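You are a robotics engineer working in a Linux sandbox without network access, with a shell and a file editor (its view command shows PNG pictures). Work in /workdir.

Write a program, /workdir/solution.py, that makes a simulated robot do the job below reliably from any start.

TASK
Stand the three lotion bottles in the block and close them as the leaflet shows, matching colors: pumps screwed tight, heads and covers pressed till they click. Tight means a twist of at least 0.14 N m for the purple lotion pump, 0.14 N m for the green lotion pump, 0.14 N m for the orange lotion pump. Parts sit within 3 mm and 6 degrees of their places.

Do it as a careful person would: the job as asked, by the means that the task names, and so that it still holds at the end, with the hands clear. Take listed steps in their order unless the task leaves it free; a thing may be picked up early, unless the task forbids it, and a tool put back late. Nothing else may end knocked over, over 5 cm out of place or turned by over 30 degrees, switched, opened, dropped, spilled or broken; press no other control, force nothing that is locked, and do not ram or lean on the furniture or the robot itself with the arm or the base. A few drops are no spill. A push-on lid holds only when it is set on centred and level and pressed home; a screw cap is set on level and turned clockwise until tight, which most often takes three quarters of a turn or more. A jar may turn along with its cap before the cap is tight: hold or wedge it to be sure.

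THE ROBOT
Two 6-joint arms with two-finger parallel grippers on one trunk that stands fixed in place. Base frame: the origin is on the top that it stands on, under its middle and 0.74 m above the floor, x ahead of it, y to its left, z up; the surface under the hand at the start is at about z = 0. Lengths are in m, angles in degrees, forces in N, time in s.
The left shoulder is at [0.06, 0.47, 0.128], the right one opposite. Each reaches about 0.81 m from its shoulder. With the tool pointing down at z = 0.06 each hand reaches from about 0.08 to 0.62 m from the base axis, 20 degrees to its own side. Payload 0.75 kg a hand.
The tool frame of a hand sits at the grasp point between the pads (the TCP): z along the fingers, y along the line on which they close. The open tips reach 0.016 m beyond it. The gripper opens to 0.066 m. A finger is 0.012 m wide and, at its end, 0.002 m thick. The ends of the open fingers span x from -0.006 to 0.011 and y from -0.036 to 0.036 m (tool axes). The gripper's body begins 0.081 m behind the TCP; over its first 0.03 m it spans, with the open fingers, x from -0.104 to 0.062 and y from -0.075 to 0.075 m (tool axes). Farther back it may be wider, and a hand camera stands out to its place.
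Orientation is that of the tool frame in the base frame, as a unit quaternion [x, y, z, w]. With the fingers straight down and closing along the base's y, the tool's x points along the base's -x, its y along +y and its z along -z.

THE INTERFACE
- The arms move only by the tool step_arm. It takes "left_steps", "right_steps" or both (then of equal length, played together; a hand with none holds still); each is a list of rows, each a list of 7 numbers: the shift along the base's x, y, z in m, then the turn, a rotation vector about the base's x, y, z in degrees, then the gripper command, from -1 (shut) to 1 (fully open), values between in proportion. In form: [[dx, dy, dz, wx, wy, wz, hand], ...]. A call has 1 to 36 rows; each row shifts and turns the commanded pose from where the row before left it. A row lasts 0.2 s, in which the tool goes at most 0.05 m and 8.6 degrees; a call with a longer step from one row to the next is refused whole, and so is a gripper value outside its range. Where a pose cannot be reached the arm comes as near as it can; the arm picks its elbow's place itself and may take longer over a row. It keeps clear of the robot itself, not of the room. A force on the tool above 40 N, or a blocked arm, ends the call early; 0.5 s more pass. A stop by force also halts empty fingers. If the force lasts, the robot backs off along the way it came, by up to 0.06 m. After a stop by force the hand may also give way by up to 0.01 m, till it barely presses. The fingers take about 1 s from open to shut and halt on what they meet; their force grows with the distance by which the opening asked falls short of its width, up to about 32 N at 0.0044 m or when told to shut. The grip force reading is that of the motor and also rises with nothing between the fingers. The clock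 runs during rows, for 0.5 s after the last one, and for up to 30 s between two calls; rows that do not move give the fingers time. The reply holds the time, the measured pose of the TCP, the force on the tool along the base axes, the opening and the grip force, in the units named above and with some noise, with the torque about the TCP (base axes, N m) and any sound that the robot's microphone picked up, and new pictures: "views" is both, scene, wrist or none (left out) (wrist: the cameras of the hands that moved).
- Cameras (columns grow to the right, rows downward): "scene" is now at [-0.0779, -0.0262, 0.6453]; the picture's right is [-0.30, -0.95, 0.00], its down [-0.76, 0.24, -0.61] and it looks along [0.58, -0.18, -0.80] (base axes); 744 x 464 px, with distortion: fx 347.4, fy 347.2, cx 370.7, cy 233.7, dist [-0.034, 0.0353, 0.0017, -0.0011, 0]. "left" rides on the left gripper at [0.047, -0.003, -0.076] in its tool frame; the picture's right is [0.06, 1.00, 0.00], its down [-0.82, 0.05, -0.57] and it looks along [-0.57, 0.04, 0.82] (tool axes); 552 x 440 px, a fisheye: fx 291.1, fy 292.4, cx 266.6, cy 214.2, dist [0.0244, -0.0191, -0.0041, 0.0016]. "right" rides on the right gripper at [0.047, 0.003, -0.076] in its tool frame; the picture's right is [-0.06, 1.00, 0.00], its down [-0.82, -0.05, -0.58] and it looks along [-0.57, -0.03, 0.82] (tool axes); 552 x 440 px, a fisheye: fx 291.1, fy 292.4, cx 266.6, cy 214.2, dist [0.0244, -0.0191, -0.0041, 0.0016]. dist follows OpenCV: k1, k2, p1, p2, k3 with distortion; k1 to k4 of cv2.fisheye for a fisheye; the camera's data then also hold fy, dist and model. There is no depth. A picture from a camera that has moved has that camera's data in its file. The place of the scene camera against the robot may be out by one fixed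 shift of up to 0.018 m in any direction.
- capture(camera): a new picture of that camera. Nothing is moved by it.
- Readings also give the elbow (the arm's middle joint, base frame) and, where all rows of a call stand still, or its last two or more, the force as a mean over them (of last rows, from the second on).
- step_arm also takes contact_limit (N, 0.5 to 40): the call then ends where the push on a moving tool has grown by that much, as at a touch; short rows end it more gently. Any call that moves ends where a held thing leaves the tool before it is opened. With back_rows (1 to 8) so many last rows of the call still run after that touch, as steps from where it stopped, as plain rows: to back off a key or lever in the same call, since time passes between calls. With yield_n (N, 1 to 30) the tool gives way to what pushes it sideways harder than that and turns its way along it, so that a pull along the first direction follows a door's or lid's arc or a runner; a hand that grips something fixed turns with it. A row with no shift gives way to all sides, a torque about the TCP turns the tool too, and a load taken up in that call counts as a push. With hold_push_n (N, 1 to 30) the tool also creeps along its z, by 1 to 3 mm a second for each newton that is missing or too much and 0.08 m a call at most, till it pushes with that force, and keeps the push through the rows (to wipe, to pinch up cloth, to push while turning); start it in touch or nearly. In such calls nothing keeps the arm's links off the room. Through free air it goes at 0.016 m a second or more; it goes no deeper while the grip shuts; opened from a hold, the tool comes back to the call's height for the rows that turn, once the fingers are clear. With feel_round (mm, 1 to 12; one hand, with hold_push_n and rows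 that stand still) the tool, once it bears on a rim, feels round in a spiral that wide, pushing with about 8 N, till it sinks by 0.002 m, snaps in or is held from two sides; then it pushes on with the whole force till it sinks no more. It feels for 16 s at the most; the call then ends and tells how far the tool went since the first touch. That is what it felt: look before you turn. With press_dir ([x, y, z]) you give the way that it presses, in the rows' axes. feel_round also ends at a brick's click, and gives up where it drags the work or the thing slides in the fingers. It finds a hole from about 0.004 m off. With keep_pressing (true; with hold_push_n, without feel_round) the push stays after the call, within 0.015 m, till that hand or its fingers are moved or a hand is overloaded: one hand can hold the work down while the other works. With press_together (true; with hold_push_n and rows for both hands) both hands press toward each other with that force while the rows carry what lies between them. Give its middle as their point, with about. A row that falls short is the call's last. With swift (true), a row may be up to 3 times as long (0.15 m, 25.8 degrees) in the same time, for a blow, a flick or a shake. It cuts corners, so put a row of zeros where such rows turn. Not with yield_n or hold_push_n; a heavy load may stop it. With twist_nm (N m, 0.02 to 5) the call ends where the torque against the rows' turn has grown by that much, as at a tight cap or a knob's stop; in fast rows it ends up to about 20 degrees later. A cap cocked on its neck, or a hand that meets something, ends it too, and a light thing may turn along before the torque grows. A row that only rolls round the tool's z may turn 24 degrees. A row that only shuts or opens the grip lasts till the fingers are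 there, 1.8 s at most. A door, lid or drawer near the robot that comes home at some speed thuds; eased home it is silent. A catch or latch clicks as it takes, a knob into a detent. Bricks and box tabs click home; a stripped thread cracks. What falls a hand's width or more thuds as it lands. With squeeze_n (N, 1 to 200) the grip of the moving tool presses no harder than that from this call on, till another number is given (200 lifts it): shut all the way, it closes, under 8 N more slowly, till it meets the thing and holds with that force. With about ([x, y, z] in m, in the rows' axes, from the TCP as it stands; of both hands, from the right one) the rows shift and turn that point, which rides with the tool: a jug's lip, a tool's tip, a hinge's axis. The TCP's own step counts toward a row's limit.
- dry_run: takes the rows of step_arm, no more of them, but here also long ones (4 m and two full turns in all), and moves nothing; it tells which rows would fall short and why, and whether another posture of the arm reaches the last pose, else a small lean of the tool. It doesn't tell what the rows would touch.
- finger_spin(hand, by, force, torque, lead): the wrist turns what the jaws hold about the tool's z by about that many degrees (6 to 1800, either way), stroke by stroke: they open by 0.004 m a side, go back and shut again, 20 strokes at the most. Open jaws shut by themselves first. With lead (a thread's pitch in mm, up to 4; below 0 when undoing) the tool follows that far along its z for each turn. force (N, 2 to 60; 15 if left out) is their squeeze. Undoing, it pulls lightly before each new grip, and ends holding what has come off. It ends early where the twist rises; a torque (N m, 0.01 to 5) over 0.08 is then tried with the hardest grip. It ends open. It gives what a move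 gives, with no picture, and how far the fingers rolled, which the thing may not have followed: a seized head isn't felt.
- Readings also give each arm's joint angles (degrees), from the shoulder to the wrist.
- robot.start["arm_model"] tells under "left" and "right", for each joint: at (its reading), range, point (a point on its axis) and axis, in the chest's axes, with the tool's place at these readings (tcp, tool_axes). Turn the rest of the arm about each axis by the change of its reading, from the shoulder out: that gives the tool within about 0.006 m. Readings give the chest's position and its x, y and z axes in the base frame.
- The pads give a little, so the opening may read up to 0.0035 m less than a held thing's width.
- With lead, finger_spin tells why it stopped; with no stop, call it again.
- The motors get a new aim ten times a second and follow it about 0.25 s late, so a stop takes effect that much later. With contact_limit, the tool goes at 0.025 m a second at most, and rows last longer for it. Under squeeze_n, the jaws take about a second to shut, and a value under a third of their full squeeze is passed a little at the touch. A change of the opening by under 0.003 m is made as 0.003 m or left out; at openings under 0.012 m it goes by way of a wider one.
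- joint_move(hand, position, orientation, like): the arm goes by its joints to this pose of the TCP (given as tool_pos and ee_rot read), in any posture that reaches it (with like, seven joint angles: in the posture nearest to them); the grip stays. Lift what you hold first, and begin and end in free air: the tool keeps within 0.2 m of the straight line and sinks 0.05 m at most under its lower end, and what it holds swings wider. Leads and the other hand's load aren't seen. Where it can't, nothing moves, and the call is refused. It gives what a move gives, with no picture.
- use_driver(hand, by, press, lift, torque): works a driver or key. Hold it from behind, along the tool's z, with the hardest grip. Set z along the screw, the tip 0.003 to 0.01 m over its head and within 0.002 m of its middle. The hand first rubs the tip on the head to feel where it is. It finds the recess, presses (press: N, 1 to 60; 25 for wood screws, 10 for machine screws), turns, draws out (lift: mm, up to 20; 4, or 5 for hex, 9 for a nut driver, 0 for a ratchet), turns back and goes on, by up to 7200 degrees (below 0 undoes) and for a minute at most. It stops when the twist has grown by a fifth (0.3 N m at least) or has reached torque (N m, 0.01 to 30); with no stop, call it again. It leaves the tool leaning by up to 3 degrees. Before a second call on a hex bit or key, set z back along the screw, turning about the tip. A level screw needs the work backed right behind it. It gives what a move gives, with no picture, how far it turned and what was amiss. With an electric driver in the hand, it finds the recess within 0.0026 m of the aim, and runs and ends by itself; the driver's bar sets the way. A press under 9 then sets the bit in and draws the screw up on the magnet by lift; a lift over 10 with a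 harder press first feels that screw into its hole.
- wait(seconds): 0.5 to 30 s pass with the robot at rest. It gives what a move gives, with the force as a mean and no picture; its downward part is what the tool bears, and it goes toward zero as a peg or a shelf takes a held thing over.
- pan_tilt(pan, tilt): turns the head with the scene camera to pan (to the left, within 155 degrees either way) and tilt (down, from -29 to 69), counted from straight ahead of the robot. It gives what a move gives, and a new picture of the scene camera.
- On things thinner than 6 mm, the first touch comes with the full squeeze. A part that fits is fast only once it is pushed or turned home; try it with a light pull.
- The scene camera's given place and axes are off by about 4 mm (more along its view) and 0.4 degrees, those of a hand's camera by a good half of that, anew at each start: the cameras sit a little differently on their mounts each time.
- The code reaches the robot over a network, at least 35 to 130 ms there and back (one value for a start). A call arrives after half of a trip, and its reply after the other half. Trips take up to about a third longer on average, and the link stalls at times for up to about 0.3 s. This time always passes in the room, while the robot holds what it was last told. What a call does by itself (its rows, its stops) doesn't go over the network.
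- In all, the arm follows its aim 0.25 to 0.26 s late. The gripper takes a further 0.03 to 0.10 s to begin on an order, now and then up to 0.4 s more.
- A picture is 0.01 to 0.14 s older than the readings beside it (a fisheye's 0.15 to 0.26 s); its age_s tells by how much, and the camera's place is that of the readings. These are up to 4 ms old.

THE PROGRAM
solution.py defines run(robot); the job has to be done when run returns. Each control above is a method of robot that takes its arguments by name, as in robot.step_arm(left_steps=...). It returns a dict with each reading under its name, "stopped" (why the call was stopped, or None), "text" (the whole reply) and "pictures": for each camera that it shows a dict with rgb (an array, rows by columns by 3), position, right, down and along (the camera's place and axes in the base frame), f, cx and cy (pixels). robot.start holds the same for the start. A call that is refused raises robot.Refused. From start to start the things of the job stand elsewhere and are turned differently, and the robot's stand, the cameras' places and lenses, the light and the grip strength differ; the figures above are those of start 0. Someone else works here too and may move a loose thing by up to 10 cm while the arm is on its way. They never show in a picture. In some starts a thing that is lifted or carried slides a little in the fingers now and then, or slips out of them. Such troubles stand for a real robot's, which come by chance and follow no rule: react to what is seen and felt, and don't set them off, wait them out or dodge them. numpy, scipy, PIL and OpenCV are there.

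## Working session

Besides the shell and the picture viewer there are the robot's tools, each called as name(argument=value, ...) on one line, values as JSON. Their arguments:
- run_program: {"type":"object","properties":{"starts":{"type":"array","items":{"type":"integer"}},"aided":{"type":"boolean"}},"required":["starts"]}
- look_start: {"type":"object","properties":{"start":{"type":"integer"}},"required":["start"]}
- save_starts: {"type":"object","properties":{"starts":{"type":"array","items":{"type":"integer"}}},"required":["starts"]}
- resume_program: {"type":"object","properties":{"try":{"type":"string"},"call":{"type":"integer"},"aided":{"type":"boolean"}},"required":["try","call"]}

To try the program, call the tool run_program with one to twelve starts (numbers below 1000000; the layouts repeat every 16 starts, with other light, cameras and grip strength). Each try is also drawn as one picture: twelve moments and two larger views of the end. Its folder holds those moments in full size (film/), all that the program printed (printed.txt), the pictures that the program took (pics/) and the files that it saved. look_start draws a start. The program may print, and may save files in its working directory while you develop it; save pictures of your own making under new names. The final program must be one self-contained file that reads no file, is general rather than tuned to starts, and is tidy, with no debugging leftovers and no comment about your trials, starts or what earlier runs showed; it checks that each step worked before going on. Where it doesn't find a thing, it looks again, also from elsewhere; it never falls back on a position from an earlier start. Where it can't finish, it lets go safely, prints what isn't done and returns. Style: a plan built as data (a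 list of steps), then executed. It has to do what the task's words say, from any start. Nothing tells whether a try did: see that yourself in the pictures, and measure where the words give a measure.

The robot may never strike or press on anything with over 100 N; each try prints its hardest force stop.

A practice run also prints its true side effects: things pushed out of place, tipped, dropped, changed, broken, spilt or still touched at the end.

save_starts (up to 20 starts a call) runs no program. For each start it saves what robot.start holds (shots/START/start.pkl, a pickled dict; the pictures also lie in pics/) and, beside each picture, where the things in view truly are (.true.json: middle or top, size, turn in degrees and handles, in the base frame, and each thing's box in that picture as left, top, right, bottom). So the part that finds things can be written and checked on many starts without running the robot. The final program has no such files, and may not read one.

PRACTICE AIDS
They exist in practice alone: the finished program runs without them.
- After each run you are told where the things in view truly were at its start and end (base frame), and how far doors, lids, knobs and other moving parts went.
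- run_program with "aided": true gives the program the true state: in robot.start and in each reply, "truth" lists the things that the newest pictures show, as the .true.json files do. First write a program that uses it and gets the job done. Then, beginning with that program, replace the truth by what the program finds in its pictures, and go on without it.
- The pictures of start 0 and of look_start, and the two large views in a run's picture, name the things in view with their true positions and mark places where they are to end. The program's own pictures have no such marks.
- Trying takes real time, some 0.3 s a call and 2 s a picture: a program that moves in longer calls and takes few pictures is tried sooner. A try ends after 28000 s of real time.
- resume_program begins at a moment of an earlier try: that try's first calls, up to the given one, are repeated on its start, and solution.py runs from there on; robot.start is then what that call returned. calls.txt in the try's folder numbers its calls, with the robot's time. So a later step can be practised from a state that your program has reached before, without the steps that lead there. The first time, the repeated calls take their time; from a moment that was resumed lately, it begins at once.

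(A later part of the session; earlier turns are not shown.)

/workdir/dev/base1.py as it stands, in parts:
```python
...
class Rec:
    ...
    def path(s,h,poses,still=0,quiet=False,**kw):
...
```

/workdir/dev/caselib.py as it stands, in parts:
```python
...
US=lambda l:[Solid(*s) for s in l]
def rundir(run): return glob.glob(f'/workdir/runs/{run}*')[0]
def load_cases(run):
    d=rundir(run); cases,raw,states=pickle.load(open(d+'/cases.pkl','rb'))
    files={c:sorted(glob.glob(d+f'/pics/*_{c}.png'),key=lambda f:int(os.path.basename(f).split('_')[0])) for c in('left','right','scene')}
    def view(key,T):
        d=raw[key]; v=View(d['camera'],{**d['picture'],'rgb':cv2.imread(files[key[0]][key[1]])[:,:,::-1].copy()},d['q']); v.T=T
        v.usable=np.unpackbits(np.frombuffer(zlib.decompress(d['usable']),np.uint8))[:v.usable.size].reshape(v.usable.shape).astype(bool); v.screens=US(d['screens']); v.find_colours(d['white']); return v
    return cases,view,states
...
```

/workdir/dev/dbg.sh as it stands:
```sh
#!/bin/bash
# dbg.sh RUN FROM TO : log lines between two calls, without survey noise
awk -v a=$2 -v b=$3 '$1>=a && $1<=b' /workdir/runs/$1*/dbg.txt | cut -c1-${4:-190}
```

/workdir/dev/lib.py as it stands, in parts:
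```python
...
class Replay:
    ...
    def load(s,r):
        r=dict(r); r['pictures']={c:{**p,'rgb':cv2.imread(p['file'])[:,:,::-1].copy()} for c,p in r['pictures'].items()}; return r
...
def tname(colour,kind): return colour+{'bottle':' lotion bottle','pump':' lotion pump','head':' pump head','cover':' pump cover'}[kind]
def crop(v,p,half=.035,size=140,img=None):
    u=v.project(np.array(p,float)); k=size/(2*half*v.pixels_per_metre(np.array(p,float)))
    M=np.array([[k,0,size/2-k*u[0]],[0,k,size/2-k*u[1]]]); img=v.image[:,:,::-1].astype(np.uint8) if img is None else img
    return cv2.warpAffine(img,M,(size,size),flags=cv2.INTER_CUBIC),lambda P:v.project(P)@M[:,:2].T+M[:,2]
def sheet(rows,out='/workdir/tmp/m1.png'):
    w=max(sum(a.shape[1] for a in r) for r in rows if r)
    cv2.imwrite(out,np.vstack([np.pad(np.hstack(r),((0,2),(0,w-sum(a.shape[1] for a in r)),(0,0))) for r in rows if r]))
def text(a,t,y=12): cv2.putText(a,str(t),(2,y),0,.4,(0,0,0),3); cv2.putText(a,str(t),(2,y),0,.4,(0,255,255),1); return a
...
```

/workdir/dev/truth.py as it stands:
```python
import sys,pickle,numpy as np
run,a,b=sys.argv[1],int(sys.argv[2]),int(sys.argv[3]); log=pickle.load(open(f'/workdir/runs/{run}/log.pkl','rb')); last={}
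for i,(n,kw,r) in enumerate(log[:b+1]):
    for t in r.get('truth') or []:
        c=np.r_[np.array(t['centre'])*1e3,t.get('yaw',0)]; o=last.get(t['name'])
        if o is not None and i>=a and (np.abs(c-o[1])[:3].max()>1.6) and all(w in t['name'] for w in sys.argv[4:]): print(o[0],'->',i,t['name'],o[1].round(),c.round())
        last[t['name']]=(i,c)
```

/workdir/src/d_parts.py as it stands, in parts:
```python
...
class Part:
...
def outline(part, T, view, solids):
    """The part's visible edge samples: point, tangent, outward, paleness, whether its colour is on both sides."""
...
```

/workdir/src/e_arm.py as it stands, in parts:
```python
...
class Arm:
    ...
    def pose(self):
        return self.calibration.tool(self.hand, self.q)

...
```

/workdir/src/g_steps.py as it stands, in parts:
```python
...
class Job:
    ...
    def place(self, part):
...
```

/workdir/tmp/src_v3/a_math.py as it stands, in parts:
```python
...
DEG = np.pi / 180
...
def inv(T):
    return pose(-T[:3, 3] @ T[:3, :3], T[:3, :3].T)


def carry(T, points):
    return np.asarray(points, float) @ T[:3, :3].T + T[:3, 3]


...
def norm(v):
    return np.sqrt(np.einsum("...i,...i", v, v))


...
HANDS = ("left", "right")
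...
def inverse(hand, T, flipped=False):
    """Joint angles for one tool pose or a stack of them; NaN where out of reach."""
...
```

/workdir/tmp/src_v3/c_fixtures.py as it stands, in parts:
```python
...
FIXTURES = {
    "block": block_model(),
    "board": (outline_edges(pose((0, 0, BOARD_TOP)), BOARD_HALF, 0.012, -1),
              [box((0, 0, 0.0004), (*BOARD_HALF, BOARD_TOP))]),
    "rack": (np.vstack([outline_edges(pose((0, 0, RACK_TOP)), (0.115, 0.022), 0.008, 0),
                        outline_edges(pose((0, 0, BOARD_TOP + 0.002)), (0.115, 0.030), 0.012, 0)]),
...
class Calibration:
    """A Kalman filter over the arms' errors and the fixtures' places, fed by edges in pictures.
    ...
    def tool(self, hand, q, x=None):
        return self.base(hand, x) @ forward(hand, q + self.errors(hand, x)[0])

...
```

```bash
cd /workdir && dev/dbg.sh 024_start16 262 288 150; python3 dev/truth.py 024_start16 262 340; dev/dbg.sh 024_start19 196 205 150;  python3 dev/truth.py 024_start19 150 250 green bottle; dev/dbg.sh 024_start19 413 416 150; grep "orange head" runs/024_start19/dbg.txt | cut -c1-150 | head -12
```

```text
263    move [0.4 -0.0 4.9][-0.6 -0.4 -0.1] [0.0, 0.4, -2.5]
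264    look 1 bl 46/61 bo 26/26 ra 17/39 stray [0.0 -0.0 -0.1][0.0 -0.0 -0.0]
264 hold purple pump q0.73 tool axes [-0.1 0.2 0.3][0.1 -0.2 0.1] w28.5
266    travel left [366.6 77.0 191.2] [0.4 1.1 1.8][-0.0 0.1 -0.1]
267    look 1 bl 119/128 bo 54/68 ra 61/74 stray [-0.1 -0.1 -0.0][-0.0 -0.0 0.0]
267 hold purple pump q0.30 tool axes [0.1 -0.1 0.1][-0.0 -0.4 -0.0] w28.5
267 hold purple pump q0.49 tool axes [-5.4 -0.0 0.7][-0.0 -10.0 -0.0] w28.5
268    travel left [364.9 76.9 194.7] [-0.7 -1.9 -0.3][0.2 -0.0 0.1]
269    look 1 bl 102/106 bo 41/41 ra 86/98 stray [-0.1 -0.2 -0.0][-0.0 -0.0 0.0]
269 hold purple pump q0.45 tool axes [0.4 0.1 0.0][0.0 0.1 0.0] w28.5
269 hold purple pump q0.64 tool axes [0.7 0.1 8.8][0.0 23.4 -0.0] w28.5
270    travel left [366.3 76.6 203.3] [-0.3 2.0 -4.2][0.6 0.7 0.4]
271    look 1 bl 164/175 bo 48/48 ra 29/40 stray [0.0 -0.1 0.0][-0.0 0.0 0.0]
271 hold purple pump q0.58 tool axes [-0.0 0.1 0.4][0.1 0.3 0.0] w28.5
271 release lean -32 c0.19 q [43.4 36.0 48.9 24.6 104.1 78.2]
271 refit purple bottle q0.03 [0.0 0.0 0.0][-0.0 0.0 0.0]
272    move [0.5 -0.1 -0.2][0.2 0.2 0.2] [7.1, -5.6, 2.2]
273    move [-2.0 -1.3 -6.2][0.4 0.5 -0.0] [-0.6, 0.7, 1.6]
278    settle 5 [1.0 -0.3 2.1][-0.2 -0.1 -0.4]
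279    move [0.4 0.2 0.2][0.0 -0.1 0.1] [5.0, -5.3, 0.3]
282 t761 felt purple pump 0 [-0.0 -0.0 2.1][-1.3 -1.1 1.1] F [8.4, -3.7, 11.1] T [-0.07, 0.09, -0.06] heard None | None
284    move [-2.2 -0.3 2.9][0.2 -0.3 -0.5] [-6.3, 4.9, -1.5]
285    look 1 bl 219/232 bo 52/52 ra 9/15 stray [-0.0 0.1 -0.0][0.0 0.0 0.0]
285 refit purple pump q0.44 [0.0 -0.2 -1.4][0.2 -0.1 -0.0]
285 t766 ===== screw purple pump
285 strokeplan left lean 0 count 33
286    travel left [359.4 73.0 163.5] [3.0 -0.2 -0.4][-0.5 -0.7 0.1]
287    look 1 bl 103/105 bo 52/52 stray [-0.1 0.0 -0.0][0.0 0.0 -0.0]
287 refit purple pump q0.32 [0.4 0.3 0.0][0.0 0.0 0.0]
287    trouble in execute : the purple pump is not where it should be
288    move [-0.3 0.1 -0.6][0.5 0.1 0.0] [-5.2, 7.0, -3.4]
262 -> 263 purple lotion pump [204. -50.  26. -31.] [205. -50.  66. -31.]
264 -> 265 purple lotion pump [205. -50.  66. -31.] [362. -19. 169.  21.]
265 -> 266 purple lotion pump [362. -19. 169.  21.] [358.  77. 165.  76.]
267 -> 268 purple lotion pump [358.  77. 164.  76.] [351.  70. 168.  84.]
269 -> 270 purple lotion pump [351.  71. 168.  84.] [361.  81. 170.  76.]
271 -> 272 purple lotion pump [361.  81. 170.  76.] [362.  78. 167.  76.]
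272 -> 273 purple lotion pump [362.  78. 167.  76.] [365.  81. 114.  81.]
273 -> 274 purple lotion pump [365.  81. 114.  81.] [369.  82. 123.  81.]
274 -> 275 purple lotion pump [369.  82. 123.  81.] [369.  82. 119.  82.]
275 -> 276 purple lotion pump [369.  82. 119.  82.] [367.  82. 117.  81.]
277 -> 278 purple lotion pump [366.  83. 118.  81.] [368.  81. 121.  81.]
278 -> 279 purple lotion pump [368.  81. 121.  81.] [368.  82. 114.  81.]
279 -> 280 purple lotion pump [368.  82. 114.  81.] [368.  80. 106.  83.]
282 -> 283 purple lotion pump [368.  82. 105.  83.] [510.  76.  51. 125.]
196    move [-1.3 0.3 -0.9][-0.1 -0.3 0.0] [-0.2, -4.9, -2.1]
196    settle 0 [-1.3 0.3 -0.9][-0.1 -0.3 0.0]
197    move [-0.4 0.9 -1.0][0.2 0.0 -0.0] [-0.4, -4.5, -2.2]
198    settle 1 [0.5 -0.0 0.6][-0.1 0.2 -0.2]
200    move [0.8 -2.6 3.7][-1.1 -0.1 -0.0] [-0.4, 0.0, -2.9]
201    look 1 bl 88/119 bo 21/31 stray [0.0 0.0 0.1][0.0 -0.0 -0.0]
201 hold green pump q0.75 tool axes [-0.6 0.0 -0.3][0.0 0.3 0.0] w28.7
203    travel left [350.5 134.1 191.3] [-1.4 0.2 -1.8][-0.4 0.3 -0.4]
204    look 1 bl 162/166 bo 52/52 ra 12/17 stray [-0.2 0.1 -0.1][0.0 0.0 -0.0]
204 hold green pump q0.41 tool axes [0.1 -0.0 0.0][-0.0 -0.3 -0.0] w28.7
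204 hold green pump q0.55 tool axes [-1.6 -0.1 5.0][-0.1 1.1 -0.1] w28.7
204 release lean -38 c0.25 q [61.9 28.3 64.5 -30.2 106.6 -63.2]
204 refit green bottle q0.15 [-0.1 -0.2 0.0][0.0 -0.0 0.0]
204    trouble in execute : the green bottle is not where it should be
205    travel left [203.0 35.2 69.1] [0.0 0.3 -1.1][0.4 0.2 0.1]
414    move [0.2 -0.1 0.2][0.0 -0.0 -0.0] [0.9, -0.7, -2.4]
415    look 1 bl 162/170 bo 51/53 ra 20/38 stray [0.0 -0.1 -0.1][-0.0 0.0 0.0]
415 refit green head q0.68 [0.2 0.0 1.6][0.1 0.0 0.0]
415 t1235 ===== press green head
415 t1235 ===== place orange head
415    trouble in route : no hand can take the orange head
415    trouble in execute : no hand can take the orange head
416    travel left [300.0 420.0 250.0] [2.1 -1.2 -2.0][-0.0 0.7 -0.3]
257 found orange head q0.30 m0.9 [344.8 44.6 95.3] tilt 84
415 t1235 ===== place orange head
415    trouble in route : no hand can take the orange head
415    trouble in execute : no hand can take the orange head
463 confirm orange head q0.43 [-2.0 -0.2 0.2][0.8 0.1 1.1]
463 found orange head q0.59 m1.0 [172.6 17.9 19.3] tilt 2
463 t1368 ===== place orange head
463 route orange head left lean -6 w17 o35 c0.02  -> seat
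465 refit orange head q0.60 [-0.1 -0.1 -0.1][-0.0 0.0 -0.0]
470 hold orange head q0.37 tool axes [0.5 0.1 0.4][-0.0 -0.0 -0.0] w15.9
470 hold orange head q0.38 tool axes [0.5 0.1 0.4][-0.0 -0.1 -0.0] w15.9
472 hold orange head q0.70 tool axes [-0.8 0.1 -0.1][0.0 -0.0 0.0] w15.9
```

```bash
cd /workdir/dev && cat t19.py | head -14; cat > t37.py <<'E'
"""t37.py RUN:CALL ... : crops of the fits made at these calls (start pose, result)"""
from caselib import *
ims=[]
for a in sys.argv[1:]:
    run,call=a.split(':')[:2]; cases,view,_=load_cases(run)
    sel=[c for c in cases if c['call']==int(call) and all(w in (c['what'],c['kind'],c['colour']) for w in a.split(':')[2:])]
    for c in sel[:2]:
        part=Part(c['colour'],c['kind']); v=view(*c['views'][0]); S=US(c['solids'])
        for T in (None,c['result'][0]) if c is sel[0] else (c['result'][0],):
            im,px=crop(v,c['T'][:3,3],.04,260)
            if T is not None:
                for e in outline(part,T,v,S): cv2.circle(im,tuple((px(e[:3])*4).round().astype(int)),4,(0,0,255) if e[9] else (255,255,0) if e[10] else (0,255,255),-1,cv2.LINE_AA,2)
                text(im,'%s %s q%.2f'%(call,c['kind'],c['result'][1]))
            ims.append(im)
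sheet([ims[i:i+6] for i in range(0,len(ims),6)])
E
python3 t37.py 024_start16:264 024_start16:267 024_start16:269 024_start16:271 024_start19:201 024_start19:204 023_start0:327 024_start18:140 024_start18:142
```

```text
from lib import *
def draw_part(v,p,solids,size=140,half=None):
    a,pr=crop(v,p.middle,half or p.shape.radius*1.3,size); E=outline(p,p.T,v,solids)
    for u,e in zip(pr(E[:,:3]),E): cv2.circle(a,(int(u[0]*8),int(u[1]*8)),6,(255,255,0) if e[9] else (0,255,255) if e[10] else (0,0,255),-1,cv2.LINE_AA,3)
    return a
if __name__=='__main__':
  for s in map(int,sys.argv[1:]):
    cal,views,truth=survey_views(s); sol=cal.solids(); t=time.time()
    parts=[Part(c,k) for k in SHAPES for c in COLOURS]; find_parts(parts,views,sol); out=[]
    for p in parts:
        if p.T is None: out.append(f'{p} MISSING'); continue
        o=sol+[x for q in parts if q is not p for x in q.solids]; m=orient(p,views,o); tr=truth[tname(p.colour,p.kind)]
        c=carry(p.T,[0,0,{'bottle':.0075,'pump':-.01975}.get(p.kind,0)]); tilt=np.arccos(p.T[2,2])/DEG; e=(c-tr['c'])*1e3
        lab='' if p.kind!='bottle' or tr['tilt'] else ' y%.0f'%(wrap(np.arctan2(p.T[1,0],p.T[0,0])-(tr['yaw']+90)*DEG)/DEG)
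```

View /workdir/tmp/m1.png

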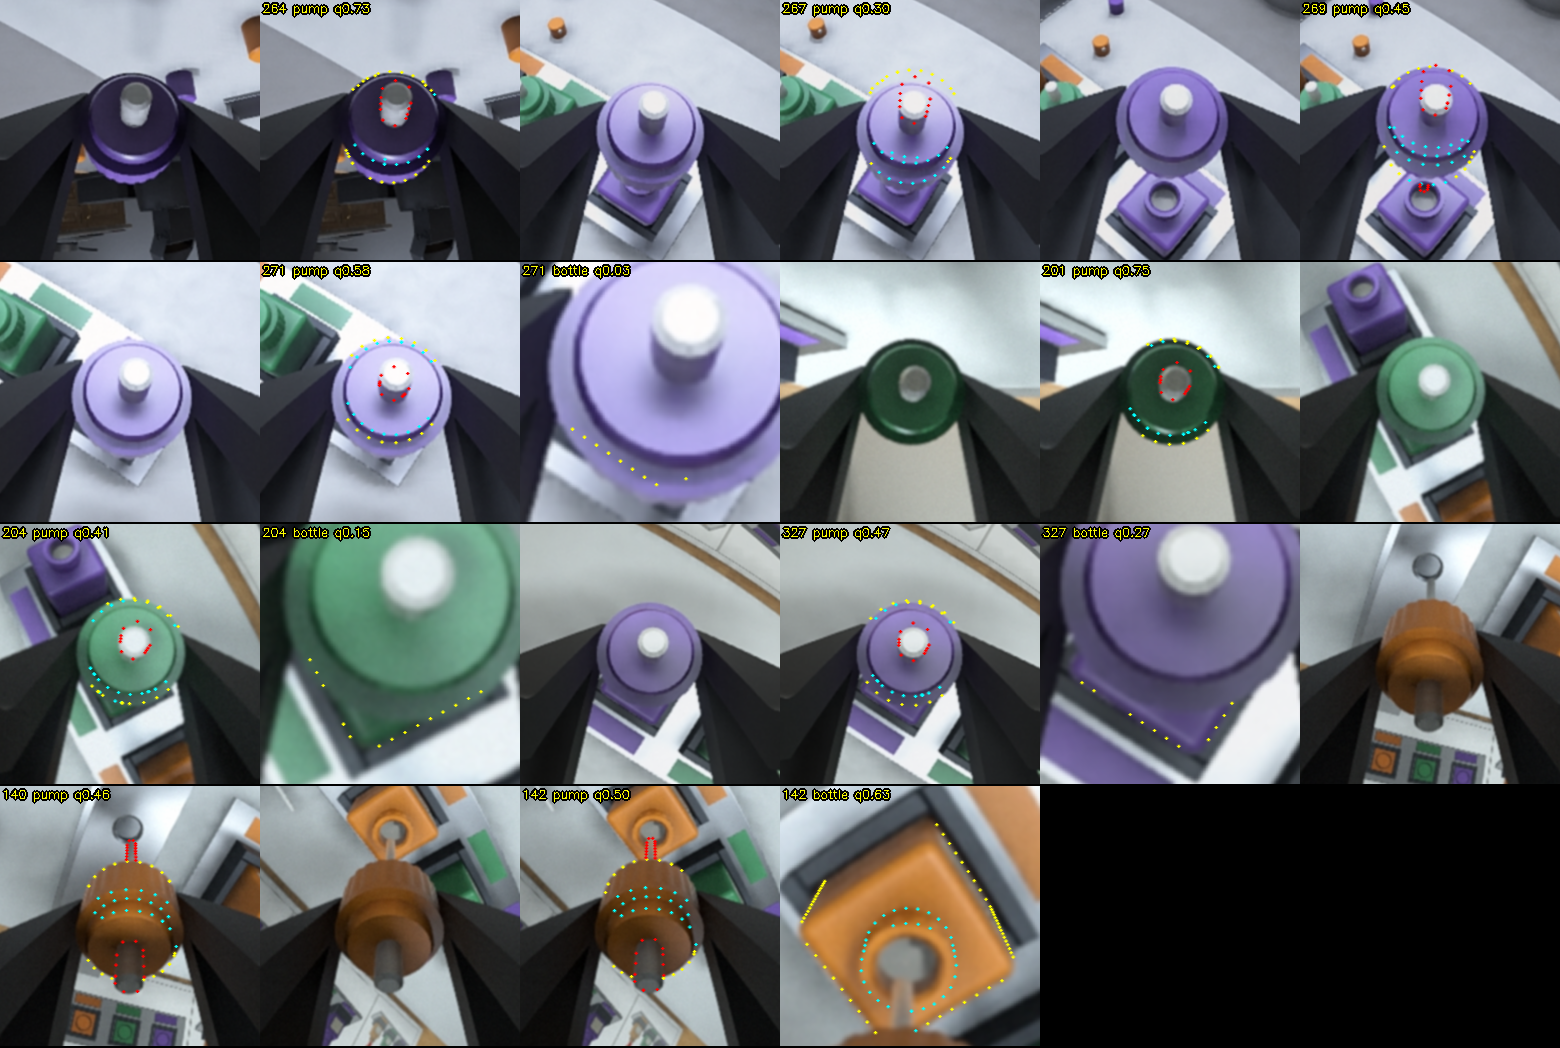

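```bash
cd /workdir/dev && cat > inhand.py <<'E'
"""true middle of the held part in tool axes, per call"""
from caselib import *
def scan(run,a=0,b=10**9,verbose=False):
    d=rundir(run); cases,raw,states=pickle.load(open(d+'/cases.pkl','rb')); log=pickle.load(open(d+'/log.pkl','rb'))
    cal=Calibration(); cal.found=list(FIXTURES); last=None
    for i,(n,kw,r) in enumerate(log):
        st=[s for s in states if s[0]<=i]
        if not st or not a<=i<=b or 'refused' in r: continue
        cal.x=st[-1][3]; name=tname(*st[-1][2].split()); tr={t['name']:t for t in r.get('truth') or []}
        h=next((h for h in HANDS if h+'_steps' in kw),None)
        if not h or r[h+'_gripper_force']<10 or r[h+'_gripper_width']<.003 or name not in tr or st[-1][1] not in('place','set_aside'): last=None; continue
        q=inverse(h,pose(r[h+'_tool_pos'],Rotation.from_quat(r[h+'_ee_rot']).as_matrix())); T=cal.tool(h,q)
        b0=[t for t in log[0][2]['truth'] if t['name']=='white prep board'][0]; shift=cal.place('board')[:3,3]-[*b0['centre'][:2],0]
        c=carry(inv(T),np.array(tr[name]['centre'])+shift)*1e3; t=tr[name]
        if verbose: print(i,name,c.round(1),'tilt',t.get('tilt'),'yaw',t['yaw'],'lean %.0f'%(np.arccos(-T[2,2])/DEG),{k:v for k,v in t.items() if k not in('name','centre','yaw','tilt','box','size')} if i==a else '')
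        elif last is not None and norm(c-last)>2.5: print(run,i,name,last.round(1),c.round(1),[k for k in kw if 'steps' not in k])
        last=c
if __name__=='__main__':
    if len(sys.argv)==4 and sys.argv[2].isdigit(): scan(sys.argv[1],int(sys.argv[2]),int(sys.argv[3]),True)
    else:
        for r in sys.argv[1:]: scan(r)
E
python3 inhand.py 024_start16 262 281; python3 inhand.py 024_start16 024_start18 024_start19 024_start25 023_start0 023_start13
```

```text
262 purple lotion pump [-12.8  -0.2  22.8] tilt 90 yaw -31.0 lean 45 {'foot_top_z': [0.004, 0.047]}
263 purple lotion pump [-12.4   0.3  22.6] tilt 90 yaw -31.0 lean 46 
264 purple lotion pump [-11.8  -0.2  22.8] tilt 90 yaw -31.0 lean 46 
265 purple lotion pump [-14.    1.7  23.5] tilt 69 yaw 21.0 lean 43 
266 purple lotion pump [-16.3  -0.8  23.1] tilt 1 yaw 76.0 lean 45 
267 purple lotion pump [-16.9  -0.9  23.5] tilt 1 yaw 76.0 lean 45 
268 purple lotion pump [-15.6  -0.5  23.8] tilt 14 yaw 84.0 lean 55 
269 purple lotion pump [-16.    0.2  23.3] tilt 14 yaw 84.0 lean 55 
270 purple lotion pump [-16.   -0.1  24.5] tilt 9 yaw 76.0 lean 32 
271 purple lotion pump [-15.9  -0.1  24.4] tilt 9 yaw 76.0 lean 32 
272 purple lotion pump [-16.   -0.6  24.1] tilt 9 yaw 76.0 lean 32 
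273 purple lotion pump [-17.8   0.2  14.1] tilt 34 yaw 81.0 lean 32 
274 purple lotion pump [-17.6  -0.4  14.2] tilt 34 yaw 81.0 lean 32 
275 purple lotion pump [-17.8  -0.1  14.6] tilt 35 yaw 82.0 lean 32 
276 purple lotion pump [-17.6   0.4  14. ] tilt 34 yaw 81.0 lean 32 
277 purple lotion pump [-17.9  -0.2  13.6] tilt 34 yaw 81.0 lean 32 
278 purple lotion pump [-17.5  -0.3  14.6] tilt 34 yaw 81.0 lean 32 
279 purple lotion pump [-18.2  -0.4  14.3] tilt 34 yaw 81.0 lean 32 
280 purple lotion pump [-17.6  -0.6  13. ] tilt 36 yaw 83.0 lean 32 
281 purple lotion pump [-18.1  -0.4  13.7] tilt 36 yaw 83.0 lean 32 
024_start16 67 green lotion bottle [ 5.3  0.3 10.7] [ 3.2  1.  13.6] []
024_start16 94 orange lotion bottle [-0.3  1.4 10.5] [-1.5 -0.7  9.2] []
024_start16 265 purple lotion pump [-11.8  -0.2  22.8] [-14.    1.7  23.5] []
024_start16 266 purple lotion pump [-14.    1.7  23.5] [-16.3  -0.8  23.1] []
024_start16 273 purple lotion pump [-16.   -0.6  24.1] [-17.8   0.2  14.1] []
024_start18 70 purple lotion bottle [3.  1.2 8.2] [ 2.9 -1.6  8.4] []
024_start18 89 green lotion bottle [2.8 0.9 8.1] [ 3.  -2.   7.4] []
024_start18 90 green lotion bottle [ 3.  -2.   7.4] [ 1.1 -1.1  8.7] []
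024_start19 333 green lotion pump [-8.7 -0.1 22.8] [-10.3  -1.1  25.2] []
024_start25 102 orange lotion bottle [2.8 0.  9.6] [ 3.4  0.4 14.9] []
024_start25 247 green lotion pump [-10.3  -0.3  24. ] [-12.7   1.9  24.3] []
024_start25 248 green lotion pump [-12.7   1.9  24.3] [-13.6  -1.   24.1] []
024_start25 297 purple lotion pump [-7.2 -0.6 25.7] [-10.4  -0.7  25.4] []
024_start25 632 green pump head [ 5.3  0.9 11.4] [ 3.  -0.6  9.9] []
024_start25 741 purple pump cover [3.2 0.9 8.8] [ 1.8 -0.2 11. ] []
023_start0 326 purple lotion pump [-8.9 -0.8 24.5] [-11.9  -0.1  27.2] []
023_start13 282 green lotion pump [-12.7   0.8  19.8] [-15.   -0.2  19.3] []
023_start13 630 purple pump cover [0.3 1.5 7.9] [ 0.5 -1.   7.5] []
```

```bash
cd /workdir/dev && cat > fixed.py <<'E'
"""fixed.py RUN:CALL,CALL ... : the same crop between the fingers"""
from caselib import *
ims=[]
for a in sys.argv[1:]:
    run,calls=a.split(':'); d=rundir(run); log=pickle.load(open(d+'/log.pkl','rb'))
    files={c:sorted(glob.glob(d+f'/pics/*_{c}.png'),key=lambda f:int(os.path.basename(f).split('_')[0])) for c in('left','right','scene')}; by={}
    for i,(n,kw,r) in enumerate(log):
        for c in r.get('pictures',{}):
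            if files[c]: by[i]=files[c].pop(0)
    for c in calls.split(','):
        im=cv2.resize(cv2.imread(by[int(c)])[105:255,192:342],(255,255),interpolation=cv2.INTER_CUBIC)
        for y in range(0,255,34): im[y,::3]=(0,255,255)
        ims.append(text(im,c))
sheet([ims[i:i+6] for i in range(0,len(ims),6)])
E
grep -h "hold.*pump" ../runs/024_start25/dbg.txt ../runs/024_start16/dbg.txt | cut -c1-90 | head -24; python3 fixed.py 024_start16:264,267,269,271 024_start19:201,204 023_start0:325,327 024_start25:246,249,296,298
```

```text
61 hold green pump q0.58 tool axes [0.6 0.1 -0.4][0.0 -0.2 0.0] w5.4
63 hold green pump q0.57 tool axes [0.5 0.1 -0.3][0.0 -0.2 -0.0] w5.4
150 hold orange pump q0.61 tool axes [-0.3 -0.1 -0.1][0.0 -0.0 0.0] w29.2
152 hold orange pump q0.57 tool axes [-0.3 0.1 0.1][0.0 -0.6 0.0] w29.2
246 hold green pump q0.84 tool axes [0.2 0.2 -0.2][0.1 0.1 0.1] w29.2
249 hold green pump q0.33 tool axes [0.3 -0.0 0.2][-0.0 -0.3 -0.0] w29.2
249 hold green pump q0.57 tool axes [-3.9 -0.2 1.3][-0.1 -2.0 -0.1] w29.2
251 hold green pump q0.62 tool axes [-0.1 -0.1 0.7][-0.0 0.2 -0.0] w29.2
295 hold purple pump q0.68 tool axes [0.2 -0.1 -0.3][0.0 0.3 0.0] w29.2
298 hold purple pump q0.61 tool axes [-0.4 0.1 -0.3][0.1 -0.1 0.0] w28.9
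138 hold orange pump q0.48 tool axes [-0.2 0.1 0.2][-0.1 -0.2 -0.0] w28.5
138 hold orange pump q0.52 tool axes [-1.6 0.1 4.5][-0.2 1.1 0.0] w28.5
140 hold orange pump q0.52 tool axes [-0.1 0.3 0.2][-0.2 0.2 0.0] w28.5
140 hold orange pump q0.52 tool axes [-0.2 0.3 0.6][-0.2 0.3 0.0] w28.5
193 hold green pump q0.90 tool axes [-0.1 0.4 0.1][-0.1 0.6 -0.2] w29.3
195 hold green pump q0.66 tool axes [-0.5 -0.1 -0.2][0.1 0.2 0.1] w29.3
243 hold purple pump q0.76 tool axes [-0.3 0.2 -0.4][0.2 -0.0 0.5] w29.3
245 hold purple pump q0.77 tool axes [0.4 -0.0 -0.4][-0.0 -0.3 -0.1] w29.3
264 hold purple pump q0.73 tool axes [-0.1 0.2 0.3][0.1 -0.2 0.1] w28.5
267 hold purple pump q0.30 tool axes [0.1 -0.1 0.1][-0.0 -0.4 -0.0] w28.5
267 hold purple pump q0.49 tool axes [-5.4 -0.0 0.7][-0.0 -10.0 -0.0] w28.5
269 hold purple pump q0.45 tool axes [0.4 0.1 0.0][0.0 0.1 0.0] w28.5
269 hold purple pump q0.64 tool axes [0.7 0.1 8.8][0.0 23.4 -0.0] w28.5
271 hold purple pump q0.58 tool axes [-0.0 0.1 0.4][0.1 0.3 0.0] w28.5Traceback (most recent call last):
  File "/workdir/dev/fixed.py", line 11, in <module>
    im=cv2.resize(cv2.imread(by[int(c)])[105:255,192:342],(255,255),interpolation=cv2.INTER_CUBIC)
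                             ~~^^^^^^^^
KeyError: 296
```

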